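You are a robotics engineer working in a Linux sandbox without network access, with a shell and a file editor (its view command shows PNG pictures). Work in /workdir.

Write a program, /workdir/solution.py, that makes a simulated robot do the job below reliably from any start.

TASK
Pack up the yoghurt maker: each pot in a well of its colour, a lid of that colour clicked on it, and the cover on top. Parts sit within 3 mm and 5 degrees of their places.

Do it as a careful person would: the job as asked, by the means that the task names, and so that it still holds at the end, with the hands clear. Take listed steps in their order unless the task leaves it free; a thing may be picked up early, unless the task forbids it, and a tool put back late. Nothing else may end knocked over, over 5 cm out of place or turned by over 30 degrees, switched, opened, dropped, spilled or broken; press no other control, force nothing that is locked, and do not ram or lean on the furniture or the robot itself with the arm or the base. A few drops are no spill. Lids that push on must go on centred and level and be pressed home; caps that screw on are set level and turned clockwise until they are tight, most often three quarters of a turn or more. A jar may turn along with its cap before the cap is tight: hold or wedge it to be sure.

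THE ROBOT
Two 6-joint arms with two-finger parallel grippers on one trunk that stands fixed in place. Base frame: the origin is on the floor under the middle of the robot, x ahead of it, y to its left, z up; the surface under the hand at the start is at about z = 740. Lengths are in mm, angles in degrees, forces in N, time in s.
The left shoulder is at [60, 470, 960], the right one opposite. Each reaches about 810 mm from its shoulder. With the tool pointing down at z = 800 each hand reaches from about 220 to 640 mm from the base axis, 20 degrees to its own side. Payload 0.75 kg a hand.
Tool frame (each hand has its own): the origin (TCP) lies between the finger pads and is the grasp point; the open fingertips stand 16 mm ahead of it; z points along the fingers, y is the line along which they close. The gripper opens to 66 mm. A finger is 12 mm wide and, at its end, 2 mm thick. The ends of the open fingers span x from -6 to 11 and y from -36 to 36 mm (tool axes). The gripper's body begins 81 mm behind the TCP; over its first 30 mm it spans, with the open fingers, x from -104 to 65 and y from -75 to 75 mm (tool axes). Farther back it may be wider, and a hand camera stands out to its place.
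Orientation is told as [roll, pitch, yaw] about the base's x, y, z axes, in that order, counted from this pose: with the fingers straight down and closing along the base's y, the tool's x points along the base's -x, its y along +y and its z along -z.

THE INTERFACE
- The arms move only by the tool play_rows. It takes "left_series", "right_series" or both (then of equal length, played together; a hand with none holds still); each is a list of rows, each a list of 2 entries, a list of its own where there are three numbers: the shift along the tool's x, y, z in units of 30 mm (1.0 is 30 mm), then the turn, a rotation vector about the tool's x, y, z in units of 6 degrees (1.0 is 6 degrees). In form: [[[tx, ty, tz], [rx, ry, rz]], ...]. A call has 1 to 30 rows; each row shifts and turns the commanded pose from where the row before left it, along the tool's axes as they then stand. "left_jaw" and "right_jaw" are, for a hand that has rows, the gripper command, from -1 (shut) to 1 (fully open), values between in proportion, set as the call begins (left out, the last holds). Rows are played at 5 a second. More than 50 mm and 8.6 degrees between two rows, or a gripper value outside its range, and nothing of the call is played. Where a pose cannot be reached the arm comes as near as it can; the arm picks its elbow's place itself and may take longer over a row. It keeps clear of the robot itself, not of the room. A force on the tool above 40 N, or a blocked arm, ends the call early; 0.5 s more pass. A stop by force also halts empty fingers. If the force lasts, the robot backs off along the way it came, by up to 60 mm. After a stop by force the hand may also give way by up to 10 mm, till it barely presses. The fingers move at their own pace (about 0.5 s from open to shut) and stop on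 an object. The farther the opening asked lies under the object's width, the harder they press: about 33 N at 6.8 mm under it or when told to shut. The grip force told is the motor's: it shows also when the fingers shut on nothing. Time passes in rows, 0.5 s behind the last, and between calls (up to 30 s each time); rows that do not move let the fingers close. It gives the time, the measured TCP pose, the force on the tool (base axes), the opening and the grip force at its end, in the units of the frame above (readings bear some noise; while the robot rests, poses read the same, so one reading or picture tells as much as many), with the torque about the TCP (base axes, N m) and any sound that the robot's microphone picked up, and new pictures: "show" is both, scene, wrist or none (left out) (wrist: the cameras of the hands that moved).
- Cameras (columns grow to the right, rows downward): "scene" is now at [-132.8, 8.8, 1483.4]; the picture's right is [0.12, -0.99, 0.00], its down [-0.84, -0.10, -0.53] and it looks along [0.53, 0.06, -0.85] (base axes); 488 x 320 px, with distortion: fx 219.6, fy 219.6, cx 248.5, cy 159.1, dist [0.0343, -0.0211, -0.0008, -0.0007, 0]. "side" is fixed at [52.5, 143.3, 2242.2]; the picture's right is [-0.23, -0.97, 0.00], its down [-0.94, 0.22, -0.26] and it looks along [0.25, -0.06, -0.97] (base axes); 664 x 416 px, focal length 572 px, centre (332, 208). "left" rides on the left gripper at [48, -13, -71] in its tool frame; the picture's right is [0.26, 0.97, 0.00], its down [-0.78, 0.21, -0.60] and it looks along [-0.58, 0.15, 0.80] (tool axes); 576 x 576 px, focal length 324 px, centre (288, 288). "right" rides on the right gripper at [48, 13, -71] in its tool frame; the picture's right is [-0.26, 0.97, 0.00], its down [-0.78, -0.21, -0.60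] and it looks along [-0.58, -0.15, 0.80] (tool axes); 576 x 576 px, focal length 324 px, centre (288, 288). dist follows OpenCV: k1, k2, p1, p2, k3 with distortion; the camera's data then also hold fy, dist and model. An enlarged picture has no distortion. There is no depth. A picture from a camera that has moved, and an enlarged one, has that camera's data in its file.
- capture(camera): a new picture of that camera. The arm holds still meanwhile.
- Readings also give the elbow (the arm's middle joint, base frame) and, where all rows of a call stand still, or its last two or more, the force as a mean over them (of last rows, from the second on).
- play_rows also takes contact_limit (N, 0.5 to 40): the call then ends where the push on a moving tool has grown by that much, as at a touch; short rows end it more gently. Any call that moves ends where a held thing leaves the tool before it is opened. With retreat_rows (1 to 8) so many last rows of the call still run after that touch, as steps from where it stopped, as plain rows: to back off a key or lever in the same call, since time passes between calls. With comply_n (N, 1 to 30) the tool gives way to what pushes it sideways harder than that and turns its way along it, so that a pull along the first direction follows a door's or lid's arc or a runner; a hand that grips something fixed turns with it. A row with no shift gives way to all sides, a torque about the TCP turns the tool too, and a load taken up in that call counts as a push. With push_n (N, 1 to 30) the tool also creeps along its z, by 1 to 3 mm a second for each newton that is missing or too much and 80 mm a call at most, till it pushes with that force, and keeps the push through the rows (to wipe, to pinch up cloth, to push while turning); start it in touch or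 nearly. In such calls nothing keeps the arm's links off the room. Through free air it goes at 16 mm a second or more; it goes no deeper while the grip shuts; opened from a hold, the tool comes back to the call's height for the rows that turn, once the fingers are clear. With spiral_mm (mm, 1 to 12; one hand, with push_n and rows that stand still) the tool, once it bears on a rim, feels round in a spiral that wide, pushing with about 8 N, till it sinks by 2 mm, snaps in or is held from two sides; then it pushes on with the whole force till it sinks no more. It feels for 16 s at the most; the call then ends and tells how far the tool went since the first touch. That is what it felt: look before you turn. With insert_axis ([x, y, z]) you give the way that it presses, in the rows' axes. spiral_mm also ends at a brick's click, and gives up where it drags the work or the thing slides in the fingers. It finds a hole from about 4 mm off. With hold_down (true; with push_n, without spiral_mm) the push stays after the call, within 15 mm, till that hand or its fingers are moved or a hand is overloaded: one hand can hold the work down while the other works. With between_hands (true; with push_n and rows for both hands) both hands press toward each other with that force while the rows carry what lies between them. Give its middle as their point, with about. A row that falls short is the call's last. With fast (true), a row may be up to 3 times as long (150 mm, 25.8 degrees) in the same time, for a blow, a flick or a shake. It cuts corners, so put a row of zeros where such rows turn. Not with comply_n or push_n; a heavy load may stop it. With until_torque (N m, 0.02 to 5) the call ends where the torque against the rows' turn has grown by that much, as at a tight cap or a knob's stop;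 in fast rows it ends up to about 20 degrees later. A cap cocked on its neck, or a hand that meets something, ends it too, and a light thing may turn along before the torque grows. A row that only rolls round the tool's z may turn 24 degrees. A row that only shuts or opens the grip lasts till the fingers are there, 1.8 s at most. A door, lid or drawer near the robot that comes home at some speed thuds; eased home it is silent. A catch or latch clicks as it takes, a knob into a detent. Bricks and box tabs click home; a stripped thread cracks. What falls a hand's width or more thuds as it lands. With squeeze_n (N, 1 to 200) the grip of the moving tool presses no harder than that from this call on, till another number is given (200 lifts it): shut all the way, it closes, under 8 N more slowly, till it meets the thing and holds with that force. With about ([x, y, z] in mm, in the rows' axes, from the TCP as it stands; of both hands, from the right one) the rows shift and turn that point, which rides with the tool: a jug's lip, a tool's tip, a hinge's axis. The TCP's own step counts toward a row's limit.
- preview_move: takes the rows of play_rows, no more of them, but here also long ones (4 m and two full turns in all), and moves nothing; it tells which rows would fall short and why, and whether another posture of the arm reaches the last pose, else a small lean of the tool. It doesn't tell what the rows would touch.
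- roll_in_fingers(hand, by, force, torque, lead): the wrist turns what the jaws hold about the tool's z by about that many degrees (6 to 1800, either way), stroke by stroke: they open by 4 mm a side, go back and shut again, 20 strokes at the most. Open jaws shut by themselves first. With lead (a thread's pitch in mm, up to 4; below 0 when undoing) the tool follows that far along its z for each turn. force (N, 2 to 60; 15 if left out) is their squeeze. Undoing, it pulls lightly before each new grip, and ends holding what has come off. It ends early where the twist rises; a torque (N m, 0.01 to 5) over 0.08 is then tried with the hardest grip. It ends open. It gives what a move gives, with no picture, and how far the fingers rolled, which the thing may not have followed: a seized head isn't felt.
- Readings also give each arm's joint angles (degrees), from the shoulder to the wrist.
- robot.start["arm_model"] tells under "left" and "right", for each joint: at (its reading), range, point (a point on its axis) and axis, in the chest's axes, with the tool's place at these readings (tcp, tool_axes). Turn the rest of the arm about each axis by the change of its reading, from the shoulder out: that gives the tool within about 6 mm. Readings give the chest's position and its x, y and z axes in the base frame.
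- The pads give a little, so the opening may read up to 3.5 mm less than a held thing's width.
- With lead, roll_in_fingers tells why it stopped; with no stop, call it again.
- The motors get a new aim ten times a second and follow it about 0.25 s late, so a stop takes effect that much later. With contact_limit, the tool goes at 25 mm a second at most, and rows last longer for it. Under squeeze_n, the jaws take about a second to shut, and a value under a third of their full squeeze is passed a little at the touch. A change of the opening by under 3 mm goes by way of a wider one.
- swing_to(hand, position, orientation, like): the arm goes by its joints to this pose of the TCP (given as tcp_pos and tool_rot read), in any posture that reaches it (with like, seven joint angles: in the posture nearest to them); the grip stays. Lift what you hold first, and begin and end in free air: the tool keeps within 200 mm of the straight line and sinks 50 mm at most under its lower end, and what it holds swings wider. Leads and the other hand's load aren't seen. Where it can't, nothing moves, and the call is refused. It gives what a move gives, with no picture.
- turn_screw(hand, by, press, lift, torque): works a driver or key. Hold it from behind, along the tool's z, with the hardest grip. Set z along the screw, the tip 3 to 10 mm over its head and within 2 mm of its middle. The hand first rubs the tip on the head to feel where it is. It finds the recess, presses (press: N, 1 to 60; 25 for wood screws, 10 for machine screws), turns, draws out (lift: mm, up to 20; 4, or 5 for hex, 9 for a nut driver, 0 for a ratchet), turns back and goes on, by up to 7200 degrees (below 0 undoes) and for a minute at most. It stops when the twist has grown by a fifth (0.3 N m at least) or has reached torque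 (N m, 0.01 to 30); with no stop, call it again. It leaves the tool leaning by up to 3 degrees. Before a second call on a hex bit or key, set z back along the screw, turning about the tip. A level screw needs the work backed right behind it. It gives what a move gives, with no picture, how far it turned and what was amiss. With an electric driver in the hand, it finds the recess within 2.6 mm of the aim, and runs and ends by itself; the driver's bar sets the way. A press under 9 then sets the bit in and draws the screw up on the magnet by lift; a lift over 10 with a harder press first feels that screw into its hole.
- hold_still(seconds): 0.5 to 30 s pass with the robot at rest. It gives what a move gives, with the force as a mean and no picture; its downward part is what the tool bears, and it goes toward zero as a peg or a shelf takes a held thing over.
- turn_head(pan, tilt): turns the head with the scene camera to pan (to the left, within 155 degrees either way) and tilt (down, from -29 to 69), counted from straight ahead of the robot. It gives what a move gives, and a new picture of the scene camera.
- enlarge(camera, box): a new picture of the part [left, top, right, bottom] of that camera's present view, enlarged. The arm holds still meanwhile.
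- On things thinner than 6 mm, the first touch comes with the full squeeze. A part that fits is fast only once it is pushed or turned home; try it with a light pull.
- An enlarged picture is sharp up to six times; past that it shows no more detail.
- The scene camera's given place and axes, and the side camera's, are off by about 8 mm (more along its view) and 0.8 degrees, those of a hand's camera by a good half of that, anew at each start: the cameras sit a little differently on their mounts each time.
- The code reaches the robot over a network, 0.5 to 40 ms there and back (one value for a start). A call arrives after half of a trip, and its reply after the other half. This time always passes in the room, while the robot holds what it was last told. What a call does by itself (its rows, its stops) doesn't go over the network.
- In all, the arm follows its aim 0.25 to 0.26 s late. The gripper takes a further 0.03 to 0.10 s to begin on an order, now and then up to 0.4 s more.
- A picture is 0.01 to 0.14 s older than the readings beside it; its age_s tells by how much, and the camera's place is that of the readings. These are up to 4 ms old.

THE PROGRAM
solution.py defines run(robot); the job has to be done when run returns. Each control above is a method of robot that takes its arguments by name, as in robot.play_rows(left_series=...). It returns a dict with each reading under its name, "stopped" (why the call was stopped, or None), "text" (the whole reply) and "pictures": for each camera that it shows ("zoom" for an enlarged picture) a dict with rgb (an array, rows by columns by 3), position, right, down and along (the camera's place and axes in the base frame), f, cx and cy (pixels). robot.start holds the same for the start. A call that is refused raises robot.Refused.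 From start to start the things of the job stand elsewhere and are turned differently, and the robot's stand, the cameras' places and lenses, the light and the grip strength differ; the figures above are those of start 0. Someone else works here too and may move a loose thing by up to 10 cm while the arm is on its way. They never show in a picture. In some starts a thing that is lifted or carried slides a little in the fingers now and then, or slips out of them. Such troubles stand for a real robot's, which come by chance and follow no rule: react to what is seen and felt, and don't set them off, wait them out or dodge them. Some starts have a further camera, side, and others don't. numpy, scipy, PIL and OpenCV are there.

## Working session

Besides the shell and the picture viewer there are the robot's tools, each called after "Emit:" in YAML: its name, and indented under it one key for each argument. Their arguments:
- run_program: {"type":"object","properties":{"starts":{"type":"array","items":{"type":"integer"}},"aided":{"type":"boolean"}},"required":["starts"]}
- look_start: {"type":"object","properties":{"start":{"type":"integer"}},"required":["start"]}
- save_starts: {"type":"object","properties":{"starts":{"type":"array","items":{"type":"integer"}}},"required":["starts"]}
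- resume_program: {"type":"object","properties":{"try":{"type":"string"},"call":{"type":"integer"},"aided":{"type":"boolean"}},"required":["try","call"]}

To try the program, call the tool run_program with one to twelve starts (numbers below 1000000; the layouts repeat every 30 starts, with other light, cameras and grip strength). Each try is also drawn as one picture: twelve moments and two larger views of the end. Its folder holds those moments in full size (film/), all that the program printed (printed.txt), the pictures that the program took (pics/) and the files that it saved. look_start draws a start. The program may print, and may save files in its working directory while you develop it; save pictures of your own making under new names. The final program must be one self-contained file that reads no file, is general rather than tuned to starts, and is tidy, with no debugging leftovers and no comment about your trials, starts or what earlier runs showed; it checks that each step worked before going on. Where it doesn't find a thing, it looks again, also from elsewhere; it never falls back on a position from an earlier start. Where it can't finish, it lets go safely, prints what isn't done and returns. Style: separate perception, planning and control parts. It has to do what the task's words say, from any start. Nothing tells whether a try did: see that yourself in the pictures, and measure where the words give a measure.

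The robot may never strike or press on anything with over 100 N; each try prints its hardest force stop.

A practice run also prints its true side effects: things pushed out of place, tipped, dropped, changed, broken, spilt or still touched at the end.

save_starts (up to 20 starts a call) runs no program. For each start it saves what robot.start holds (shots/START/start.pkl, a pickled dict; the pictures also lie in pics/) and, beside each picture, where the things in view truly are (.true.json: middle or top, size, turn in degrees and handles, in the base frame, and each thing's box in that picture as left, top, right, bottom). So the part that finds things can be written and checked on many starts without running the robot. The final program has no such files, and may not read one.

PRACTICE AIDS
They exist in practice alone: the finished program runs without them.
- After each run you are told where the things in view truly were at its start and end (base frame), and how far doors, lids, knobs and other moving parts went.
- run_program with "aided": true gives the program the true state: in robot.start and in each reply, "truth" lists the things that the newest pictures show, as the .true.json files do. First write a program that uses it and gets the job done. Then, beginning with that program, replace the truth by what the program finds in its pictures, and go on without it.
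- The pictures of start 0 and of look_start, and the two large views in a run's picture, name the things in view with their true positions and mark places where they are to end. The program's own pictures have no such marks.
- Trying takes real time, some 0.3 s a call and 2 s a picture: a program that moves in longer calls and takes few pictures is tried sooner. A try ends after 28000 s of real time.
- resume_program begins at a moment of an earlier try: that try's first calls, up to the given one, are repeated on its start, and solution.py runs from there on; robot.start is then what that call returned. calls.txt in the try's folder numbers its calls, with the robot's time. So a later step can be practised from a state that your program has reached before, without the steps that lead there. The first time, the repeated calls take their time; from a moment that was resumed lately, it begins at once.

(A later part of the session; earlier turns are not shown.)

```bash
cd /workdir && cat src/a_geometry* src/b_shapes*
```

```text
"""Packs up the yoghurt maker: pots into wells of their colour, lids clicked on, cover on top.

Parts: geometry, perception, calibration, planning, control, and the job that ties them together.
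Lengths are in mm. Poses are 4x4 matrices. Joint angles and planning angles are in degrees.
"""
from collections import namedtuple
from copy import copy
from dataclasses import dataclass

import cv2
import numpy as np
from scipy.ndimage import gaussian_filter1d
from scipy.optimize import least_squares, lsq_linear
from scipy.sparse import csr_matrix
from scipy.sparse.csgraph import dijkstra
from scipy.spatial import ConvexHull, KDTree
from scipy.spatial.transform import Rotation

# ======================================================================================
# Geometry
# ======================================================================================

UP = np.array([0.0, 0.0, 1.0])
FINGERS_DOWN = np.diag([-1.0, 1.0, -1.0])


def rot(axis, degrees):
    """Rotation matrix, or a stack of them, about axis 0, 1 or 2."""
    angle = np.radians(np.asarray(degrees, float))
    i, j = (axis + 1) % 3, (axis + 2) % 3
    matrix = np.zeros(angle.shape + (3, 3))
    matrix[..., axis, axis] = 1
    matrix[..., i, i] = matrix[..., j, j] = np.cos(angle)
    matrix[..., j, i] = np.sin(angle)
    matrix[..., i, j] = -np.sin(angle)
    return matrix


def frame(rotation=np.eye(3), position=(0, 0, 0)):
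    rotation, position = np.asarray(rotation, float), np.asarray(position, float)
    pose = np.zeros(np.broadcast_shapes(rotation.shape[:-2], position.shape[:-1]) + (4, 4))
    pose[..., :3, :3] = rotation
    pose[..., :3, 3] = position
    pose[..., 3, 3] = 1
    return pose


def inverse(pose):
    return np.linalg.inv(pose)


def apply(pose, points):
    """Points (n x 3) carried by a pose or by a stack of poses."""
    points = np.asarray(points, float)
    shift = pose[..., :3, 3] if points.ndim == 1 else pose[..., None, :3, 3]
    return points @ np.swapaxes(pose[..., :3, :3], -1, -2) + shift


def shifted(pose, shift):
    return frame(pose[..., :3, :3], pose[..., :3, 3] + shift)


def swung(pose, rotation, point):
    """The pose turned about one of its own points."""
    return pose @ frame(rotation, point - rotation @ point)


def twist_to_pose(twist):
    """A twist is a rotation vector in degrees followed by a shift."""
    return frame(cv2.Rodrigues(np.radians(twist[:3]))[0], twist[3:])


def pose_to_twist(pose):
    return np.r_[Rotation.from_matrix(pose[:3, :3]).as_rotvec(degrees=True), pose[:3, 3]]


def norm(vectors):
    return np.linalg.norm(vectors, axis=-1)


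def unit(vectors):
    return vectors / (norm(vectors)[..., None] + 1e-12)


def angle_between(a, b):
    return float(np.degrees(np.arccos(np.clip(unit(a) @ unit(b), -1, 1))))


def turn_onto(a, b):
    """The least rotation that takes direction a to direction b."""
    return cv2.Rodrigues(unit(np.cross(a, b)) * np.radians(angle_between(a, b)))[0]


def heading_of(vector):
    return np.degrees(np.arctan2(vector[..., 1], vector[..., 0]))


def grid(*axes):
    return np.stack(np.meshgrid(*axes, indexing="ij"), axis=-1).reshape(-1, len(axes)).astype(float)


def spokes(count):
    angle = np.linspace(0, 2 * np.pi, count, endpoint=False)
    return np.c_[np.cos(angle), np.sin(angle), np.zeros(count)]


def outline(points):
    """The sides of the points' convex outline on the table, each as its outward normal and offset."""
    return ConvexHull(points[:, :2]).equations


def beyond(sides, points):
    """How far each point lies outside an outline; negative inside."""
    return (points[..., :2] @ sides[:, :2].T + sides[:, 2]).max(-1)


def resampled(path, stations, at):
    """A path given at stations, read off at other values."""
    return np.stack([np.interp(at, stations, column) for column in np.transpose(path)], axis=-1)


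class Kinematics:
    """Closed-form kinematics of one arm, with its dimensions taken from the robot's own model."""

    def __init__(self, start, side):
        model = start["arm_model"][side]
        point = np.array(model["point"])
        upper_arm = point[3] - point[1]
        self.sign = np.sign(model["axis"][0][2])
        self.shoulder = point[1] + np.round(start["chest position"])
        self.upper = norm(upper_arm)
        self.fore = norm(point[5] - point[3])
        self.hand = norm(model["tcp"] - point[5])
        ahead = upper_arm @ rot(2, self.sign * model["at"][0])[:, 0]
        self.crank = np.degrees(np.arctan2(ahead, upper_arm[2])) - model["at"][1]
        self.limits = np.delete(np.array(model["range"]), 2, axis=0)

    def forward(self, q):
        q = np.moveaxis(np.asarray(q, float), -1, 0)
        waist = rot(2, self.sign * q[0])
        forearm = waist @ rot(1, q[1] + q[2])
        tool = forearm @ rot(2, self.sign * q[3]) @ rot(1, q[4]) @ rot(2, self.sign * q[5])
        elbow = self.shoulder + (waist @ rot(1, q[1] + self.crank))[..., 2] * self.upper
        return frame(tool, elbow + forearm[..., 2] * self.fore + tool[..., 2] * self.hand)

    def wrist(self, pose):
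        """The wrist's centre, counted from the shoulder."""
        return pose[..., :3, 3] - pose[..., :3, 2] * self.hand - self.shoulder

    def inverse(self, pose):
        wrist = self.wrist(pose)
        cosine = (norm(wrist) ** 2 - self.upper ** 2 - self.fore ** 2) / (2 * self.upper * self.fore)
        bend = np.arccos(np.clip(cosine, -1, 1))
        lean = (np.arctan2(norm(wrist[..., :2]), wrist[..., 2])
                - np.arctan2(self.fore * np.sin(bend), self.upper + self.fore * np.cos(bend)))
        waist, lean, bend = heading_of(wrist), np.degrees(lean), np.degrees(bend)
        rest = np.swapaxes(rot(2, waist) @ rot(1, lean + bend), -1, -2) @ pose[..., :3, :3]
        return np.stack([self.sign * waist, lean - self.crank, bend + self.crank,
                         self.sign * heading_of(rest[..., 2]),
                         np.degrees(np.arccos(np.clip(rest[..., 2, 2], -1, 1))),
                         self.sign * heading_of(rest[..., 2, :] * [-1, 1, 1])], axis=-1)

    def bearing(self, point):
        return heading_of(np.asarray(point)[..., :2] - self.shoulder[:2])


# ======================================================================================
# Shapes. Each part's frame stands in the middle of its underside, z up.
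# ======================================================================================

COLOURS = ("red", "yellow", "blue")
RED, YELLOW, BLUE, WHITE, DARK = range(5)
TABLE_Z = 740.0
STAND_FRONT, STAND_TOP = 198.0, 850.0  # the robot's own stand, with a margin

POT_RADIUS, POT_HEIGHT, POT_SHOULDER = 27.0, 69.0, 60.0
NECK_RADIUS, MOUTH_RADIUS, NECK_CHAMFER = 24.2, 20.5, 1.2
LID_RADIUS, LID_HEIGHT, LID_ROUNDING = 28.5, 14.5, 0.8
LID_SEAT_Z = 60.5
BASE_SIZE = np.array([244.0, 186.0, 54.0])
DECK_Z, RING_Z, WELL_FLOOR_Z, SLEEVE_Z = 45.7, 47.3, 21.5, 20.0
RIM_HEIGHT = BASE_SIZE[2] - DECK_Z
RING_RADIUS, WELL_RADIUS = 33.0, 28.45
WELLS = np.array([[70.0, 39, 0], [0, 39, 0], [-70, 39, 0], [70, -39, 0], [0, -39, 0], [-70, -39, 0]])
WELL_COLOURS = (YELLOW, RED, BLUE, BLUE, YELLOW, RED)
COVER_SIZE = np.array([234.0, 176.0, 64.2])
HANDLE_SIZE, HANDLE_ROUNDING = np.array([49.7, 13.8, 19.8]), 2.9
GRAZING = 0.15  # a face that is turned less than this toward the eye shows no colour of its own
BOARD_SIZE = np.array([290.0, 290.0, 8.0])
OPEN_GAP, FINGERTIP_Z = 66.0, 16.08
GRIP_POINT = np.array([2.5, 0, 8])  # the middle of the pads, in the tool frame


class Cylinder(namedtuple("Cylinder", "radius bottom top")):
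    def distance(self, points):
        return distance_outside(np.stack([norm(points[..., :2]) - self.radius,
                                          np.maximum(self.bottom - points[..., 2], points[..., 2] - self.top)], -1))

    def hides(self, points, eye, margin):
        ray = points - eye
        rise = np.where(abs(ray[:, 2]) < 1e-6, 1e-6, ray[:, 2])
        enter, leave = np.sort([(self.bottom - margin - eye[2]) / rise, (self.top + margin - eye[2]) / rise], axis=0)
        enter, leave = np.maximum(enter, 0), np.minimum(leave, 1)
        nearest = np.clip(-(ray[:, :2] @ eye[:2]) / ((ray[:, :2] ** 2).sum(1) + 1e-9), enter, leave)
        return (enter < leave) & (norm(eye[:2] + ray[:, :2] * nearest[:, None]) < self.radius + margin)

    def edge_points(self):
        return np.vstack([spokes(16) * self.radius + z * UP for z in (self.bottom, self.top)])


class Box(namedtuple("Box", "low high")):
    @classmethod
    def standing(cls, size, z=0.0):
        return cls(size * [-0.5, -0.5, 0] + z * UP, size * [0.5, 0.5, 1] + z * UP)

    def distance(self, points):
        return distance_outside(np.maximum(self.low - points, points - self.high))

    def hides(self, points, eye, margin):
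        ray = points - eye
        ray = np.where(abs(ray) < 1e-6, 1e-6, ray)
        enter, leave = np.sort([(self.low - margin - eye) / ray, (self.high + margin - eye) / ray], axis=0)
        return np.maximum(enter.max(1), 0) < np.minimum(leave.min(1), 1)

    def edge_points(self):
        points = grid(*np.linspace(self.low, self.high, 9).T)
        return points[((points == self.low) | (points == self.high)).sum(1) > 1]


def distance_outside(excess):
    return norm(np.maximum(excess, 0)) + np.minimum(excess.max(-1), 0)


def finger_section(gap, back):
    """Lowest and highest corner of a finger's cross-section, this far back from its tip."""
    taper = min(back, 60)
    return (np.array([-1.3 - 0.343 * taper, gap / 2, FINGERTIP_Z - back]),
            np.array([7.9 + 0.171 * taper, gap / 2 + 2.8 + 0.522 * taper, FINGERTIP_Z - back]))


def hand_points(gap):
    """Points on the fingers, the gripper's body and its camera, in the tool frame."""
    sections = (finger_section(gap, back) for back in (0, 6, 12, 19, 27, 38, 55, 75))
    finger = np.vstack([grid(np.linspace(low[0], high[0], 3), [low[1], high[1]], [low[2]]) for low, high in sections])
    body = [grid([-30, 0, 30], np.linspace(-75, 75, 7), [-81]), grid([-104, -80, -55], [-40, -20, 0, 20, 40], [-81]),
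            grid([-104, 65], [-32, 0, 32], [-81, -115]), grid([40, 62], [-25, 0, 25], [-66]),
            grid([-45, 45], [-40, 0, 40], [-150, -200])]
    return np.vstack([finger, finger * [1, -1, 1], *body])


def finger_boxes(gap):
    boxes = []
    for front, back in ((0, 12), (12, 27), (27, 50), (50, 95)):
        low, high = finger_section(gap, back)
        high[2] = FINGERTIP_Z - front
        boxes += [Box(low, high), Box(np.array([low[0], -high[1], low[2]]), np.array([high[0], -low[1], high[2]]))]
    return boxes


# Points on edges between one of a part's colours and something else: where each lies, the way the
# edge runs, the way that leads out of the colour, the colour, and how far the edge is trusted.
Marks = namedtuple("Marks", "point along out colour trust")


def join(many):
    return Marks(*(np.concatenate(field) for field in zip(*many)))


def choose(marks, which):
    return Marks(*(field[which] for field in marks))


def reverse(marks):
    return marks._replace(out=-marks.out)


def line_marks(points, along, out, colour):
    ones = np.ones((len(points), 1))
    return Marks(points, ones * along, ones * out, np.full(len(points), colour), ones[:, 0])


def circle_marks(radius, z, colour, count=72):
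    radial = spokes(count)
    return line_marks(radial * radius + z * UP, np.cross(UP, radial), radial, colour)


def outline_marks(profile, eye, colour):
    """Outline of a convex turned solid; the profile lists (radius, z) from the bottom up."""
    profile = np.array(profile, float)
    step = np.diff(profile, axis=0)
    normals = np.vstack([[0, -1], unit(step[:, ::-1] * [1, -1]), [0, 1]])
    found = []
    for k, (radius, z) in enumerate(profile):
        ring = circle_marks(radius, z, colour)
        below, above = (ring.out * n[0] + n[1] * UP for n in normals[k:k + 2])
        sight = eye - ring.point
        on_outline = ((below * sight).sum(1) > 0) != ((above * sight).sum(1) > 0)
        found.append(choose(ring._replace(out=below + above), on_outline))
        if k < len(step) and step[k, 0] == 0 and norm(eye[:2]) > radius:
            heights = np.arange(z + 1, z + step[k, 1], 2.5)[:, None]
            for side in (-1, 1):
                out = rot(2, heading_of(eye) + side * np.degrees(np.arccos(radius / norm(eye[:2]))))[:, 0]
                found.append(line_marks(out * radius + heights * UP, UP, out, colour))
    return join(found)


def radius_at(z, eye, points):
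    """How far from the axis the lines of sight through these points cross the height z."""
    drop = points[:, 2:] - eye[2]
    return norm((eye + (points - eye) * (z - eye[2]) / np.where(abs(drop) < 1e-6, 1e-6, drop))[:, :2])


def hole_marks(radius, bottom, top, eye, colour):
    """Outline of what shows through a round hole."""
    rims = [(circle_marks(radius, z, colour), other) for z, other in ((top, bottom), (bottom, top))]
    return join([choose(rim, radius_at(other, eye, rim.point) < radius - 0.3) for rim, other in rims])


def pot_marks(eye, colour):
    """The glossy wall mirrors its surroundings near its outline, so the neck's edges count for more.

    Seen from low down, the shoulder only mirrors the neck, and the whole mouth is in shade.
    """
    elevation = unit(eye - POT_HEIGHT * UP)[2]
    body = outline_marks([(POT_RADIUS - 1.5, 0), (POT_RADIUS, 1.5), (POT_RADIUS, POT_SHOULDER)], eye, colour)
    body = choose(body, ~Cylinder(NECK_RADIUS, POT_SHOULDER + 1, POT_HEIGHT - 1).hides(body.point, eye, 1))
    body = body._replace(trust=np.where(body.point[:, 2] < POT_SHOULDER, 0.03 if elevation > 0.3 else 0.3, 1.0))
    if elevation < 0.12:
        rim = circle_marks(POT_RADIUS, POT_SHOULDER, colour)
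        facing = ((rim.out * (eye - rim.point)).sum(1) > 5) & (eye[2] > POT_SHOULDER)
        return join([body, choose(rim._replace(out=0 * rim.out + UP), facing)])
    neck = outline_marks([(NECK_RADIUS, POT_SHOULDER), (NECK_RADIUS, POT_HEIGHT - NECK_CHAMFER),
                          (NECK_RADIUS - NECK_CHAMFER, POT_HEIGHT)], eye, colour)
    neck = choose(neck, radius_at(POT_SHOULDER, eye, neck.point) < POT_RADIUS - 1)
    if elevation > 0.3:
        mouth = hole_marks(MOUTH_RADIUS, POT_SHOULDER, POT_HEIGHT, eye, WHITE)
    else:
        neck, mouth = neck._replace(trust=0.2 * neck.trust), circle_marks(MOUTH_RADIUS, POT_HEIGHT, WHITE)
    return join([body, reverse(neck), reverse(mouth)])


def lid_marks(eye, colour):
    arc = np.radians([0, 30, 60, 90])
    corner = np.c_[LID_RADIUS - LID_ROUNDING * (1 - np.cos(arc)), LID_HEIGHT - LID_ROUNDING * (1 - np.sin(arc))]
    return outline_marks([(LID_RADIUS, 0), *corner], eye, colour)


def base_marks(eye, _):
    found = []
    for well, colour in zip(WELLS, WELL_COLOURS):
        ring = join([outline_marks([(RING_RADIUS, DECK_Z), (RING_RADIUS, RING_Z)], eye - well, colour),
                     reverse(hole_marks(WELL_RADIUS, SLEEVE_Z, RING_Z, eye - well, colour))])
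        found.append(ring._replace(point=ring.point + well))
    return join(found)


def cover_marks(eye, colour):
    """Outline of the cover's handle, a box with rounded edges, less the faces that only mirror their surroundings."""
    middle = (COVER_SIZE[2] + HANDLE_SIZE[2] / 2) * UP
    half, axes, found = HANDLE_SIZE / 2 - HANDLE_ROUNDING, np.eye(3), []
    for k in range(3):
        run = np.linspace(-half[k], half[k], int(half[k]) + 6)[:, None] * axes[k]
        for a, b in ((s * axes[k - 1], t * axes[k - 2]) for s in (-1, 1) for t in (-1, 1)):
            core = middle + (a + b) * half
            hidden, shown = sorted((a, b), key=lambda face: unit(eye - middle) @ face)
            least, most = (unit(eye - middle - face * HANDLE_SIZE / 2) @ face for face in (hidden, shown))
            if least < GRAZING < most:
                out = unit(np.cross(axes[k], eye - core))
                out = out * np.sign(out @ hidden)
                marks = line_marks(core + run + out * HANDLE_ROUNDING, axes[k], out, colour)
                trust = np.clip(min(most - GRAZING, GRAZING - least) / 0.2, 0.1, 1)
                found.append(marks._replace(trust=marks.trust * trust))
    return join(found)


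def finger_marks(_, colour):
    """The outline of the open fingers as the hand's camera sees it, in the tool frame."""
    half, back, found = OPEN_GAP / 2, np.linspace(2, 32, 30)[:, None], []
    for mirror in ([1, 1, 1], [1, -1, 1]):
        for start, along, run, out in (([7.91, half + 2.8], [0.171, 0.522, -1], back, [0, 1, 1]),
                                       ([-1.26, half - 0.22], [-0.343, 0.09, -1], back, [-1, -1, 0]),
                                       ([0.5, half], [1, 0, 0], back[::2] / 6, [0, -1, 1])):
            points = np.r_[start, FINGERTIP_Z] + run * along
            found.append(line_marks(points * mirror, np.multiply(along, mirror), np.multiply(out, mirror), colour))
    return join(found)


Shape = namedtuple("Shape", "marks height solids")
SHAPES = {
    "pot": Shape(pot_marks, POT_HEIGHT,
                 [Cylinder(POT_RADIUS, 0, POT_SHOULDER), Cylinder(NECK_RADIUS, POT_SHOULDER, POT_HEIGHT)]),
    "lid": Shape(lid_marks, LID_HEIGHT, [Cylinder(LID_RADIUS, 0, LID_HEIGHT)]),
    "base": Shape(base_marks, RING_Z, [Box.standing(BASE_SIZE)]),
    "cover": Shape(cover_marks, COVER_SIZE[2] + HANDLE_SIZE[2],
                   [Box.standing(COVER_SIZE), Box.standing(HANDLE_SIZE, COVER_SIZE[2])]),
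    "fingers": Shape(finger_marks, 0, []),
}
```

```bash
cd /workdir && cat src/c_percep.py
```

```text
# ======================================================================================
# Perception: pictures, and parts fitted to their edges
# ======================================================================================

HUES = np.array([[0.62, -0.21], [0.48, 0.115], [-0.52, 0.02]])
WORK_AREA = np.array([[210.0, -700], [820, 1000]])
OVERHEAD_MM = 1.25


class Sighting(namedtuple("Sighting", "pose weight shown support")):
    """A fitted pose, its weight matrix, the share of the edges open to view, and the share of these found."""

    @property
    def merit(self):
        return self.support * self.shown ** 0.3


def sample(image, pixels):
    flat = pixels.reshape(-1, pixels.shape[-2], 2).astype(np.float32)
    values = cv2.remap(image, flat, None, cv2.INTER_LINEAR, borderMode=cv2.BORDER_REPLICATE)
    return values.reshape(pixels.shape[:-1] + image.shape[2:])


def chroma(rgb, floor):
    total = rgb.sum(-1) + floor
    return (rgb[..., 0] - rgb[..., 2]) / total, (rgb[..., 1] - (rgb[..., 0] + rgb[..., 2]) / 2) / total


def falling(lines):
    return (lines[:, 4:-12] - lines[:, 12:-4] + lines[:, 6:-10] - lines[:, 10:-6]) / 2


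def told_pose(picture):
    axes = np.array([picture["right"], picture["down"], picture["along"]]).T
    return frame(Rotation.from_matrix(axes).as_matrix(), picture["position"])


class Lens:
    """A pinhole camera at a pose."""

    def __init__(self, picture, pose):
        self.pose, self.focal = pose, picture["f"]
        self.centre = np.array([picture["cx"], picture["cy"]]) - 0.5
        self.size = np.array(picture["rgb"].shape[1::-1])

    @property
    def eye(self):
        return self.pose[:3, 3]

    @property
    def matrix(self):
        """Takes directions in the world to homogeneous pixels."""
        return np.c_[np.eye(3, 2) * self.focal, np.r_[self.centre, 1]] @ self.pose[:3, :3].T

    def project(self, points):
        """Pixels of points given in the camera's frame."""
        return points[..., :2] / np.maximum(points[..., 2:], 1e-3) * self.focal + self.centre

    def pixels(self, points):
        return self.project(apply(inverse(self.pose), points))

    def at_height(self, pixels, z):
        ray = np.insert((pixels - self.centre) / self.focal, 2, 1, axis=-1) @ self.pose[:3, :3].T
        return self.eye + ray * (z - self.eye[2]) / np.minimum(ray[..., 2:], -1e-3)

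    def holds(self, pixels, margin=4):
        return ((pixels > margin) & (pixels < self.size - 1 - margin)).all(-1)

    def normals(self, pose, marks):
        """Pixels of the marks of a part at this pose in the camera's frame, and the way out of each edge."""
        pixels = self.project(apply(pose, marks.point))
        along, out = (self.project(apply(pose, marks.point + 0.1 * way)) - pixels for way in (marks.along, marks.out))
        normal = unit(along[:, ::-1] * [1, -1])
        return pixels, normal * np.sign((normal * out).sum(1))[:, None]


class View(Lens):
    """A white-balanced picture with a map of how strongly each colour shows."""

    def __init__(self, picture, pose):
        super().__init__(picture, pose)
        rgb = picture["rgb"].astype(np.float32)
        self._develop(rgb / self._white(rgb))

    def with_image(self, image):
        view = copy(self)
        view._develop(image)
        return view

    def _develop(self, image):
        self.image, smooth = image, cv2.GaussianBlur(image, (0, 0), 0.7)
        warm, green = chroma(smooth, 0.12)
        self.maps = []
        for hue in HUES:
            way = unit(hue).astype(np.float32)
            along, across = warm * way[0] + green * way[1], abs(green * way[0] - warm * way[1])
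            strength = np.clip((along / float(norm(hue)) - 0.15) / 0.5, 0, 1)
            self.maps.append(strength * np.clip((0.3 * along + 0.02 - across) / 0.04, 0, 1))
        palest, brightest = smooth.min(2), smooth.max(2)
        self.maps.append(np.log(palest + 0.04) / 1.8)
        self.maps.append(np.clip((0.45 - brightest) / 0.3, 0, 1))
        self.green = (green > 0.05) & (abs(warm) < 0.15) & (brightest > 0.2)

    @staticmethod
    def _white(rgb):
        pixels = rgb[::3, ::3].reshape(-1, 3)
        warm, green = chroma(pixels, 1)
        grey = pixels[(abs(warm - 0.03) < 0.2) & (abs(green) < 0.035) & (pixels.sum(1) > 90)]
        if len(grey) < 0.01 * len(pixels):
            return np.float32(np.percentile(pixels, 95) + 1)
        return np.median(grey[grey.sum(1) >= np.median(grey.sum(1))], axis=0)

    def edges(self, kind, pixels, normals, colours, reach):
        """Seeks along each normal where its colour ends; gives the places and which were found.

        Gloss washes colours out, so it also counts where something paler begins, or where glare ends.
        """
        steps = np.arange(-reach - 4, reach + 4.01, 0.5)
        lines = pixels[:, None] + normals[:, None] * steps[:, None]
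        level = np.zeros(lines.shape[:2], np.float32)
        for colour in np.unique(colours):
            level[colours == colour] = sample(self.maps[colour], lines[colours == colour])
        fall = falling(level)
        if kind in ("pot", "lid"):
            paling = -falling(sample(self.maps[WHITE], lines)) * (colours != WHITE)[:, None]
            fall = np.maximum(fall, 0.45 * np.tanh(paling / 0.1))
        if kind in ("lid", "cover"):
            dimming = falling(sample(self.image, lines)).max(2) * (sample(self.maps[DARK], lines[:, 14:-2]) < 0.5)
            fall = np.maximum(fall, 0.45 * np.tanh(dimming / 0.3))
        best = np.argmax(fall * np.exp(-0.5 * (steps[8:-8] / (1.2 * reach)) ** 2), axis=1)
        offset, span = steps[8:-8][best], np.arange(-2.5, 2.51, 0.5)
        for _ in range(2):
            rgb = sample(self.image, pixels[:, None] + normals[:, None] * (offset[:, None] + span)[..., None])
            inside, outside = rgb[:, :2].mean(1, keepdims=True), rgb[:, -2:].mean(1, keepdims=True)
            contrast = inside - outside
            share = np.clip(((rgb - outside) * contrast).sum(2) / ((contrast ** 2).sum(2) + 1e-6), 0, 1)
            offset = offset + np.clip((share[:, 1:] + share[:, :-1]).sum(1) / 4 - 2.5, -1.5, 1.5)
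        found = pixels + normals * offset[:, None]
        return found, (fall[np.arange(len(best)), best] > 0.33) & self.holds(found)


def overhead(pictures, pose):
    """Joins pictures taken from one pose into a view of the work area that looks straight down."""
    eye = pose[:3, 3]
    width, height = (np.ptp(WORK_AREA, axis=0)[::-1] / OVERHEAD_MM + 120).astype(int)
    centre = np.array([width, height]) / 2 - (eye[:2] - WORK_AREA.mean(0))[::-1] / OVERHEAD_MM
    total = np.full((height, width, 4), 1e-6, np.float32)
    joined = {"rgb": total, "f": (eye[2] - TABLE_Z) / OVERHEAD_MM, "cx": centre[0], "cy": centre[1]}
    down = Lens(joined, frame([[0, -1, 0], [-1, 0, 0], [0, 0, -1]], eye))
    for picture in pictures:
        lens = Lens(picture, pose @ inverse(told_pose(pictures[0])) @ told_pose(picture))
        across, along = (np.clip(np.minimum(np.arange(n), np.arange(n)[::-1]), 0, 20) for n in lens.size)
        weighted = np.float32(np.insert(picture["rgb"], 3, 1, axis=2) * np.minimum.outer(along, across)[..., None])
        total += cv2.warpPerspective(weighted, down.matrix @ inverse(lens.matrix), (width, height))
    return View({**joined, "rgb": total[..., :3] / (total[..., 3:] + 1e-3)}, down.pose)


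def marks_in_view(lens, kind, colour, pose, hidden):
    """The marks that a camera can see of a part at this pose in its frame, and the trust in all of them."""
    marks = SHAPES[kind].marks(inverse(pose)[:3, 3], colour)
    points = apply(pose, marks.point)
    shows = lens.holds(lens.project(points)) & (points[:, 2] > 20)
    if hidden and shows.any():
        shows &= ~hidden(apply(lens.pose, points), lens.eye)
    return choose(marks, shows), marks.trust.sum()


def fit(view, kind, colour, guess, spread, reach, hidden=None):
    """Fits a part's edges to a view, from a guessed pose in the world.

    spread is the guess's uncertainty as a twist about the part's top, reach how far to seek (mm),
    and hidden(points, eye) tells which points of the world other things hide.
    """
    height = SHAPES[kind].height
    start = pose = inverse(view.pose) @ guess
    about_top = np.eye(6)
    about_top[3, 1], about_top[4, 0] = np.radians([height, -height])
    prior = about_top.T @ np.diag(1 / np.asarray(spread, float) ** 2) @ about_top
    scale = view.focal / max(apply(pose, height * UP)[2], 40)
    reach, last = max(reach * scale, 4), False
    while not last:
        last, reach = reach <= 3, max(round(reach), 3)
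        marks, whole = marks_in_view(view, kind, colour, pose, hidden)
        if len(marks.point) < 12:
            return Sighting(guess, None, 0, 0)
        pixels, normals = view.normals(pose, marks)
        edges, found = view.edges(kind, pixels, normals, marks.colour, reach)
        beside = np.where(found[:, None], edges, pixels) + np.where(marks.colour == WHITE, -2, 4)[:, None] * normals
        clear = sample(view.maps[DARK], beside) < 0.85
        shown = marks.trust[clear].sum()
        points, trust, edges, normals = (field[found & clear] for field in (marks.point, marks.trust, edges, normals))
        if len(points) < 12:
            return Sighting(guess, None, shown / whole, 0)
        noise = np.hypot(0.3, 0.1 * scale) * np.sqrt(max(1, len(points) / 25))
        for _ in range(5):
            seen = apply(pose, points)
            miss = ((view.project(seen) - edges) * normals).sum(1)
            slope = np.c_[normals, -(normals * seen[:, :2]).sum(1) / seen[:, 2]] * view.focal / seen[:, 2:]
            slope = slope @ pose[:3, :3]
            jacobian = np.c_[np.radians(np.cross(points, slope)), slope]
            share = trust / (1 + (miss / (reach / 4)) ** 2) ** 2 / (noise * reach / 3) ** 2
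            weight = jacobian.T @ (jacobian * share[:, None])
            pull = jacobian.T @ (miss * share) + prior @ pose_to_twist(inverse(start) @ pose)
            pose = pose @ twist_to_pose(-np.linalg.solve(weight + prior, pull))
        reach *= 0.62
    matched = trust[abs(miss) < max(1.0, 0.5 * scale)].sum()
    if colour in (RED, YELLOW, BLUE):
        within = pixels + np.linspace(0.1, 0.9, 5)[:, None, None] * (pixels.mean(0) - pixels)
        upright = (view.pose @ pose)[2, 2] > 0.9
        matched *= min(sample(view.maps[colour], within).mean() / (0.2 if upright else 0.5), 1)
    return Sighting(view.pose @ pose, weight, shown / whole, matched / shown)


def match(view, kind, colour, guess, reach, hidden=None):
    """Slides a guessed pose across the line of sight, by up to reach; gives the best score and its pose."""
    pose = inverse(view.pose) @ guess
    depth = apply(pose, SHAPES[kind].height * UP)[2]
    marks, _ = marks_in_view(view, kind, colour, pose, hidden)
    if depth < 30 or len(marks.point) < 12:
        return 0, guess
    marks = choose(marks, slice(None, None, 1 + len(marks.point) // 120))
    pixels, normals = view.normals(pose, marks)
    scale, trust = view.focal / depth, np.maximum(marks.trust, 0.5)
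    band = max(1.5, 1.3 * scale)
    steps = np.arange(-reach * scale, reach * scale + band / 2, band * 0.7)
    shifts = grid(steps, steps)[:, None]
    score = -0.03 * (norm(shifts[:, 0]) / (reach * scale)) ** 2
    for colour in np.unique(marks.colour):
        some = marks.colour == colour
        places = shifts + pixels[some]
        inside, outside = (sample(view.maps[colour], places + way * band * normals[some]) for way in (-1, 1))
        score += (np.clip(inside - outside, -1, 1) * view.holds(places, 0)) @ trust[some] / (trust.sum() + 10)
    return score.max(), shifted(guess, view.pose[:3, :3] @ np.r_[shifts[score.argmax(), 0] / scale, 0])


def align(view, kind, colour, guess, reach, hidden=None):
    return match(view, kind, colour, guess, reach, hidden)[1]


def shortlist(view, kind, colour, guesses, reach, count, hidden=None):
    """The guesses that match best, aligned."""
    matches = [match(view, kind, colour, guess, reach, hidden) for guess in guesses]
    return [pose for _, pose in sorted(matches, key=lambda found: -found[0])[:count]]


def find_fingers(views, tool):
    """Fits the open fingers to the latest of their camera's views.

    A finger's face may gleam in any one picture, but the fingers keep their place while all else changes,
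    so each pixel is taken from where it is darkest, or second darkest.
    """
    images = np.sort([view.image for view in views], axis=0)[:2]
    guesses = [shifted(tool, depth * views[-1].pose[:3, 2]) for depth in range(-18, 19, 6)]
    return max((fit(view, "fingers", DARK, align(view, "fingers", DARK, guess, 14), [0.5] * 3 + [6] * 3, 3)
                for view in map(views[-1].with_image, images) for guess in guesses), key=lambda found: found.merit)


def find_base(view, hidden=None):
    """Searches an overhead view for the pattern of coloured rings."""
    step, z = 3.0, TABLE_Z + RING_Z
    xs, ys = (np.arange(low, high, step) for low, high in WORK_AREA.T)
    pixels = view.pixels(grid(xs, ys, [z])).reshape(len(xs), len(ys), 2)
    radius = norm(grid(range(-14, 15), range(-14, 15))).reshape(29, 29) * step
    ring, around = abs(radius - 30) < 3.5, abs(radius - 38.5) < 3
    kernel = (ring / ring.sum() - around / around.sum()).astype(np.float32)
    rings = [np.pad(cv2.filter2D(sample(tint, pixels), -1, kernel), 30) for tint in view.maps[:3]]
    best = (0, 0, 0)
    for yaw in range(0, 360, 3):
        starts = np.round(WELLS @ rot(2, yaw).T / step).astype(int) + 30
        score = sum(rings[colour][i:i + len(xs), j:j + len(ys)] for (i, j, _), colour in zip(starts, WELL_COLOURS))
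        best = max(best, (score.max(), score.argmax(), yaw))
    guess = frame(rot(2, best[2]), [xs[best[1] // len(ys)], ys[best[1] % len(ys)], TABLE_Z])
    return fit(view, "base", None, guess, [0.5, 0.5, 5, 8, 8, 3], 6, hidden)


def find_boards(view):
    """The green boards in an overhead view, each as a pose and a box."""
    mask = cv2.morphologyEx(view.green.astype(np.uint8), cv2.MORPH_OPEN, np.ones((5, 5)))
    mask = cv2.morphologyEx(mask, cv2.MORPH_CLOSE, np.ones((21, 21)))
    boards = []
    for contour in cv2.findContours(mask, cv2.RETR_EXTERNAL, cv2.CHAIN_APPROX_SIMPLE)[0]:
        if cv2.contourArea(contour) * OVERHEAD_MM ** 2 > 0.15 * BOARD_SIZE[:2].prod():
            points = view.at_height(contour[:, 0], TABLE_Z + BOARD_SIZE[2])
            middle, size, yaw = cv2.minAreaRect(points[:, :2].astype(np.float32))
            boards.append((frame(rot(2, yaw), [*middle, TABLE_Z]), Box.standing(np.r_[size, BOARD_SIZE[2]])))
    return boards
```

```bash
cd /workdir && sed -n 1,420p src/c_world.py
```

```text
# ======================================================================================
# Perception: the map of the table
# ======================================================================================

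STOCK = {("cover", BLUE): 1, **{(kind, colour): 2 for kind in ("pot", "lid") for colour in (RED, YELLOW, BLUE)}}
SEAT_Z = {"pot": WELL_FLOOR_Z, "lid": WELL_FLOOR_Z + LID_SEAT_Z, "cover": DECK_Z}
PATCH_Z = {"pot": 35.0, "lid": 10.0, "cover": 75.0}  # the height of the middle of a part's colour
MOVED_BY = 130.0
NEAR = 380.0  # only from nearer than this does a part's size in the picture tell its height


@dataclass(eq=False)
class Thing:
    kind: str
    colour: int
    pose: np.ndarray
    doubt: float  # how far off the pose may be, in mm
    lost: bool = False
    held: bool = False
    packed: bool = False

    def __str__(self):
        return f"{COLOURS[self.colour]} {self.kind}" if self.kind in ("pot", "lid") else self.kind

    @property
    def sort(self):
        return self.kind, self.colour

    @property
    def solids(self):
        return [(self.pose, solid) for solid in SHAPES[self.kind].solids]

    @property
    def opaque(self):
        return self.solids[self.kind == "cover":]

    @property
    def points(self):
        return apply(self.pose, edge_points(self.kind))

    @property
    def middle(self):
        return apply(self.pose, SHAPES[self.kind].height / 2 * UP)

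    @property
    def fallen(self):
        return tilt_of(self.pose) > 45

    @property
    def clicked(self):
        return self.packed and self.kind == "lid"

    def lose(self):
        self.lost, self.held, self.packed = True, False, False


def edge_points(kind):
    return np.vstack([solid.edge_points() for solid in SHAPES[kind].solids])


def top_of(kind, pose):
    return apply(pose, SHAPES[kind].height * UP)


def tilt_of(pose):
    return angle_between(pose[:3, 2], UP)


def levelled(kind, pose):
    """The pose set upright, or squarely upside down, about the part's top."""
    axis = UP if pose[2, 2] > 0 else -UP
    return frame(turn_onto(pose[:3, 2], axis) @ pose[:3, :3], top_of(kind, pose) - SHAPES[kind].height * axis)


def resting(kind, rotation, place):
    """The pose of a part, turned this way, whose middle is above a place and whose lowest point is level with it."""
    pose = frame(rotation, place - rotation[:, 2] * SHAPES[kind].height / 2)
    return shifted(pose, (place[2] - apply(pose, edge_points(kind))[:, 2].min()) * UP)


def overturned(kind):
    """The change of pose that puts a part upside down and leaves its outline as it is."""
    return frame(rot(0, 180), SHAPES[kind].solids[0].top * UP)


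def attitudes(kind):
    """The ways in which a fallen part may lie, apart from those that look alike."""
    if kind == "cover":
        return [rot(2, yaw) @ rot(0, roll) @ rot(1, pitch) for yaw in range(0, 180, 15)
                for roll, pitch in ((0, 0), (-18, 0), (18, 0), (0, -15), (0, 15))]
    tilts = np.arange(0, 181 if kind == "pot" else 91, 18)
    return [rot(2, yaw) @ rot(1, tilt) for tilt in tilts
            for yaw in np.linspace(0, 360, 1 + int(19 * np.sin(np.radians(tilt))), endpoint=False)]


def squared(kind, pose):
    """A part's pose in the tool frame once the closing fingers have centred and squared it."""
    up, across = unit(pose[:3, 2] * [1, 0, 1]), np.array([0, 1, 0])
    return frame(np.c_[np.cross(across, up), across, up], top_of(kind, pose) * [1, 0, 1] - SHAPES[kind].height * up)


def sight_load(view, load, tool, grip):
    """Looks for a part in the fingers, where it may have slid or swung about their closing line."""
    kind, colour, held = load.kind, load.colour, tool @ inverse(grip)
    kept = fit(view, kind, colour, held, [0.3, 2, 0.2, 3, 0.5, 3], 2.5)
    if kept.support > (0.8 if kind == "lid" else 0.65):
        return kept

    def credit(sighting):
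        """Poses far apart may show much the same outline, so the lesser change is preferred."""
        change = pose_to_twist(inverse(held) @ sighting.pose)
        return sighting.merit - 0.005 * norm(change[:3]) - 0.01 * norm(change[3:])

    guesses = [swung(tool, rot(1, swing), GRIP_POINT) @ frame(position=slide * UP) @ inverse(grip)
               for swing in (0, -10, 10, -20, 20, -35, 35) for slide in (0, 8, 16, 24)]
    guesses = [held, *shortlist(view, kind, colour, guesses, 12, 6)]
    moved = max((fit(view, kind, colour, tool @ squared(kind, inverse(tool) @ guess), [3, 5, 0.2, 5, 2, 5], reach)
                 for guess in guesses for reach in (1.5, 3)), key=credit)
    return moved if credit(moved) > credit(kept) + 0.05 else kept


def right_way_round(view, lid, hidden):
    """A lid's outline is the same either way up, but its open side shows a bright rim round a shaded hollow."""
    eye = apply(inverse(lid), view.eye) - LID_HEIGHT / 2 * UP
    sees_top = eye[2] > 0
    face = LID_HEIGHT * sees_top * UP
    rings = np.array([apply(lid, spokes(36) * (LID_RADIUS - inset) + face) for inset in (2.1, 6.2)])
    pixels = view.pixels(rings)
    shows = view.holds(pixels).all(0) & ~hidden(rings[0], view.eye) & ~hidden(rings[1], view.eye)
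    if shows.sum() < 12 or abs(unit(eye)[2]) < 0.45 or norm(eye) > 300:
        return lid
    rim, within = np.log(sample(view.image, pixels).sum(-1) + 0.05)[:, shows]
    contrast = np.median(rim - within)
    return lid @ overturned("lid") if (contrast > 0.3 if sees_top else contrast < 0.1) else lid


def neck_shows(view, pot, hidden):
    """From -1 to 1: whether something paler than its surroundings shows where a pot at this pose has its neck."""
    near_side = NECK_RADIUS * rot(2, heading_of(apply(inverse(pot), view.eye)) + np.linspace(-55, 55, 15))[..., 0]
    bands = np.array([apply(pot, near_side + (POT_HEIGHT + rise) * UP) for rise in (-3, 6)])
    pixels, behind_body = view.pixels(bands), hider([(pot, SHAPES["pot"].solids[0])], 0.5)(bands[0], view.eye)
    shows = view.holds(pixels).all(0) & ~hidden(bands[0], view.eye) & ~hidden(bands[1], view.eye) & ~behind_body
    if shows.sum() < 4:
        return 0
    neck, past = sample(view.maps[WHITE], pixels)[:, shows]
    return np.clip(np.median(neck - np.maximum(past, -0.45)) / 0.15, -1, 1)


def by_its_neck(view, colour, sighting, hidden):
    """A fallen pot's outline is much the same either way round, so its neck has to tell the ends apart."""
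    guess = sighting.pose @ overturned("pot")
    fits = [sighting, *(fit(view, "pot", colour, start, [12, 12, 1, 10, 10, 10], 4, hidden)
                        for start in (guess, align(view, "pot", colour, guess, 14, hidden)))]
    supports, necks = np.transpose([(each.support, neck_shows(view, each.pose, hidden)) for each in fits])
    best = np.argmax(supports + 0.45 * necks + [0.05, 0, 0])
    return fits[best]._replace(support=supports.max() * (0.8 + 0.2 * necks[best]))


def glimpsed(thing, sighting):
    """Whether the little that a load leaves to be seen of the base's rings is enough to tell a small shift."""
    shift = norm(apply(sighting.pose, WELLS) - apply(thing.pose, WELLS)).max()
    return thing.kind == "base" and sighting.shown > 0.025 and sighting.support > 0.65 and shift < 8


def hider(solids, margin=2.5):
    """Makes a test of which points these solids, each with its pose, hide from an eye."""
    solids = [(inverse(pose), solid) for pose, solid in solids]

    def hidden(points, eye):
        result = np.zeros(len(points), bool)
        for to_local, solid in solids:
            result |= solid.hides(apply(to_local, points), apply(to_local, eye), margin)
        return result

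    return hidden


def distance_to(solids, points):
    """The distance of each point from the nearest of these solids."""
    nearest = np.full(points.shape[:-1], 1e3)
    for pose, solid in solids:
        nearest = np.minimum(nearest, solid.distance(apply(inverse(pose), points)))
    return nearest


class World:
    """Where the things are."""

    def __init__(self):
        self.base, self.things, self.boards = None, [], []
        self.vacant = []  # kinds and places that a close look proved wrong; they are less readily believed again
        self.table = outline(grid(*WORK_AREA.T))

    def others(self, *without):
        return [thing for thing in [self.base, *self.things] if thing not in without]

    def solids(self, *without):
        return [solid for thing in self.others(*without) for solid in thing.solids]

    def ground(self, points):
        """Height of the table or board under each point."""
        on_board = distance_to(self.boards, points * [1, 1, 0] + (TABLE_Z + 1) * UP) < 0
        return TABLE_Z + BOARD_SIZE[2] * on_board

    def relief(self, points, margin, without):
        """Height of the tallest thing that may be within a margin of each point."""
        heights = np.where(points[..., 0] < STAND_FRONT, STAND_TOP, TABLE_Z)
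        bodies = [(thing.points, 1.5 * thing.doubt) for thing in self.others(without)]
        for body, slack in bodies + [(apply(pose, box.edge_points()), 0) for pose, box in self.boards]:
            heights = np.maximum(heights, body[:, 2].max() * (beyond(outline(body), points) < margin + slack))
        return heights

    def overhang(self, points):
        """How far points stick out over the known table's back and ends, where walls and the leaflet may be."""
        return beyond(self.table[self.table[:, 0] > -0.9], points)

    def mark_out_table(self):
        """The table is known to reach as far as the things that stand on it."""
        bodies = [apply(pose, solid.edge_points()) for pose, solid in self.solids() + self.boards]
        self.table = outline(np.vstack(bodies))

    def seat(self, kind, well=None):
        return self.base.pose @ frame(position=SEAT_Z[kind] * UP + (0 if well is None else WELLS[well]))

    def mouth(self, well):
        """The seat for a lid, on the pot as it stands in its well."""
        seat = self.seat("lid", well)
        offset = (top_of("pot", self.packed("pot", well).pose) - seat[:3, 3]) * [1, 1, 0]
        return shifted(seat, unit(offset) * min(0.7 * norm(offset), WELL_RADIUS - POT_RADIUS))

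    def sits(self, thing, well):
        """Whether a thing sits in its place in the base, as far as a look can tell."""
        offset = (inverse(self.seat(thing.kind, well)) @ thing.pose)[:3, 3]
        return not thing.lost and norm(offset[:2]) < 8 and abs(offset[2]) < 6 and tilt_of(thing.pose) < 6

    def packed(self, kind, well):
        """The thing that was packed in this place, if any."""
        seat = self.seat(kind, well)[:2, 3]
        return next((thing for thing in self.things
                     if thing.kind == kind and thing.packed and norm(thing.pose[:2, 3] - seat) < 20), None)

    def open_wells(self, kind):
        """The places that still lack a part of this kind; the cover's place is None."""
        return [well for well in ([None] if kind == "cover" else range(len(WELLS))) if not self.packed(kind, well)]

    def stage(self):
        """The kind of part whose turn it is; None once all are packed."""
        return next((kind for kind in ("pot", "lid", "cover") if self.open_wells(kind)), None)

    def on_base(self, thing):
        return beyond(outline(self.base.points), thing.middle) < 0

    def rests(self, kind, poses, *without):
        """Whether a part at each of these poses would lie on something and in nothing."""
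        solids = [solid for thing in self.others(*without) if not thing.lost for solid in thing.solids]
        points, middles = apply(poses, edge_points(kind)), apply(poses, SHAPES[kind].height / 2 * UP)
        above_ground = (points[..., 2] - self.ground(points)).min(-1)
        return ((distance_to(solids, middles) > (-35 if kind == "cover" else -5)) & (above_ground > -12)
                & (np.minimum(above_ground, distance_to(solids, points).min(-1)) < 14))

    def missing(self, kind, colour):
        known = sum(thing.sort == (kind, colour) and not thing.lost for thing in self.things)
        return STOCK.get((kind, colour), 0) - known

    @property
    def lacking(self):
        """How many things are nowhere to be seen."""
        return self.base.lost + sum(self.missing(*sort) for sort in STOCK)

    def vacate(self, thing):
        """Takes a thing as lost because a close look missed it."""
        self.vacant.append((thing.kind, thing.middle))
        thing.lose()

    def disproofs(self, thing):
        return sum(kind == thing.kind and norm(place - thing.middle) < 25 for kind, place in self.vacant)

    def place(self, thing, pose, doubt):
        """Notes where a thing is; what is in the base moves with it."""
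        if thing is self.base:
            for content in self.things:
                if self.on_base(content) and not content.held:
                    content.pose = pose @ inverse(thing.pose) @ content.pose
        elif thing not in self.things:
            self.things.append(thing)
        thing.pose, thing.doubt, thing.lost = pose, doubt, False


class Mapper:
    """Keeps the map up to date from one view."""

    def __init__(self, world, view, doubt_per_mm, hand=()):
        self.world, self.view, self.doubt_per_mm, self.hand = world, view, doubt_per_mm, hand
        self.confirmed = []

    def update(self, *wanted):
        """Checks the wanted and the loose things that are in view, then seeks the missing; gives those seen."""
        for thing in sorted(self.world.others(), key=lambda thing: thing.lost):
            in_view = self.view.holds(self.view.pixels(thing.middle), -150 * (thing.kind == "base"))
            if not in_view or thing.held or not (thing in wanted or (self.plain(thing.middle) and not thing.packed)):
                continue
            if thing.lost and thing.kind != "base":
                self.accept(copy(thing), self.sight(thing, 25))
            else:
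                self.check(thing, thing in wanted)
        if self.world.base in wanted and self.world.base not in self.confirmed:
            self.follow_lids()
        while self.discover() and self.world.lacking:
            pass
        for kind, colour in STOCK:
            if self.world.missing(kind, colour):
                self.seek_fallen(kind, colour)
        return self.confirmed

    def doubt(self, pose):
        return self.doubt_per_mm * norm(pose[:3, 3] - self.view.eye)

    def near(self, pose):
        return bool(norm(pose[:3, 3] - self.view.eye) < NEAR)

    def plain(self, point):
        """Whether the line of sight is steep enough to tell how far off a point is."""
        return unit(self.view.eye - point)[2] > 0.4

    def hider(self, thing, *without):
        others = [other for other in self.world.others(thing, *without) if not other.lost]
        return hider([*self.hand, *(solid for other in others for solid in other.opaque
                                    if (thing.kind, other.kind) != ("cover", "base"))])

    def standing(self, kind, colour, pixel, yaw=0):
        """A part that stands on the table where its colour shows at a pixel."""
        foot = self.view.at_height(pixel, TABLE_Z + BOARD_SIZE[2] / 2 + PATCH_Z[kind]) - PATCH_Z[kind] * UP
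        return Thing(kind, colour, frame(rot(2, yaw), foot), 0)

    def overlaps(self, thing, other):
        """Whether the middle of either thing shows within the other's outline."""
        eye = self.view.eye
        return any(hider(a.opaque)(2 * b.middle[None] - eye, eye)[0] for a, b in ((thing, other), (other, thing)))

    def sight(self, thing, reach, *without):
        """Looks for a thing within reach of where it is thought to be; takes it as level unless it plainly is not."""
        view, kind, guess, hidden = self.view, thing.kind, thing.pose, self.hider(thing, *without)
        if reach:
            top, was = top_of(kind, align(view, kind, thing.colour, guess, reach, hidden)), top_of(kind, guess)
            guess = shifted(guess, view.at_height(view.pixels(top), was[2]) - was)
        lean, turn = {"base": (0.1, 1), "cover": (3, 8)}.get(kind, (8, 1))
        whole = view.holds(view.pixels(top_of(kind, guess) + 25 * spokes(4))).all()
        rise = 5 if self.near(guess) and whole else 0.5
        if kind == "base" or (kind == "cover" and thing.packed):
            return fit(view, kind, thing.colour, levelled(kind, guess), [0.1, 0.1, turn, 10, 10, 0.5], 4, hidden)
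        free = fit(view, kind, thing.colour, guess, [lean, lean, turn, 10, 10, rise], 4, hidden)
        slant = min(tilt_of(free.pose), 180 - tilt_of(free.pose))
        if kind == "pot" and slant > 45:
            return by_its_neck(view, thing.colour, free, hidden)
        if free.support < 0.3 or slant > (45 if kind == "lid" else 15):
            return free
        level = fit(view, kind, thing.colour, levelled(kind, free.pose), [0.1, 0.1, turn, 5, 5, rise],
                    2 + slant / 10, hidden)
        seen_so_before = thing.doubt < 1.2 and slant > 8 and angle_between(free.pose[:3, 2], thing.pose[:3, 2]) < 5
        leeway = 0.1 if kind == "cover" else -0.03 if seen_so_before else 0.03
        return level if slant < 3 or level.support > free.support - leeway else free

    def mistaken(self, thing, sighting):
        """Whether a standing pot or lid explains a sighting better, as the ends of these parts look much alike."""
        seen = Thing(thing.kind, thing.colour, sighting.pose, 0)
        rivals = {"lid": ["pot"], "pot": ["lid", "pot"] if seen.fallen else ["lid"]}.get(thing.kind, [])
        for kind in rivals * (not thing.packed):
            rival = self.standing(kind, thing.colour, self.view.pixels(seen.middle))
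            second = self.sight(rival, 45, thing)
            rival.pose = second.pose
            needed = 0.65 if kind == "pot" else max(sighting.support + 0.12, 0.65)
            if (second.shown > 0.2 and second.support > needed and tilt_of(rival.pose) < 15
                    and self.overlaps(seen, rival) and self.world.rests(kind, rival.pose, thing)):
                return True
        return False

    def enter(self, thing, pose, doubt):
        if thing.kind == "lid":
            pose = right_way_round(self.view, pose, self.hider(thing))
        self.world.place(thing, pose, doubt)

    def check(self, thing, wanted):
        """Confirms a thing where it is thought to be, or takes it as lost if it plainly is not there."""
        least_shown, best_support = 0.08 if thing.kind == "base" else 0.35, 0
        for reach in [0] if thing.packed else [2 * (self.doubt(thing.pose) + thing.doubt) + 4, 25, 0]:
            sighting = self.sight(thing, reach)
            best_support = max(best_support, sighting.support)
            seen = (sighting.shown > least_shown and sighting.support > 0.5) or glimpsed(thing, sighting)
            exposed = sighting.shown > 2 * least_shown
            if seen or not (wanted or exposed):
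                break
        suspect = thing.fallen or any(self.world.missing(kind, thing.colour) for kind in ("pot", "lid"))
        if suspect and self.mistaken(thing, sighting):
            thing.lose()
        elif seen:
            self.confirm(thing, sighting, wanted)
        elif exposed and best_support < 0.25 and not self.veiled(thing):
            if self.near(thing.pose):
                self.world.vacate(thing)
            thing.lose()

    def confirm(self, thing, sighting, wanted):
        self.confirmed.append(thing)
        doubt = self.doubt(thing.pose) / sighting.shown ** 0.5
        moved = norm(top_of(thing.kind, sighting.pose) - top_of(thing.kind, thing.pose))
        better = wanted or thing.lost or moved > 2 * (doubt + thing.doubt) + 2 or doubt < 1.5 * thing.doubt
        if better and not thing.clicked:
            self.enter(thing, sighting.pose, doubt)

    def follow_lids(self):
        """Where the base's rings cannot be made out, the lids on its pots tell how far the map is off."""
        base = self.world.base
        sightings = [(lid, self.sight(lid, 12)) for lid in self.world.things if lid.clicked and not base.lost]
        shifts = [top_of("lid", sighting.pose) - top_of("lid", lid.pose) for lid, sighting in sightings
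                  if sighting.shown > 0.4 and sighting.support > 0.6 and tilt_of(sighting.pose) < 5]
        shifts = [shift for shift in shifts if abs(shift[2]) < 3]
        LOG("    lids", np.round(shifts, 1).tolist())
        if shifts:
            error = np.sum(shifts, axis=0) * [1, 1, 0] / (len(shifts) + 0.7)
            self.world.place(base, shifted(base.pose, error), base.doubt)
```

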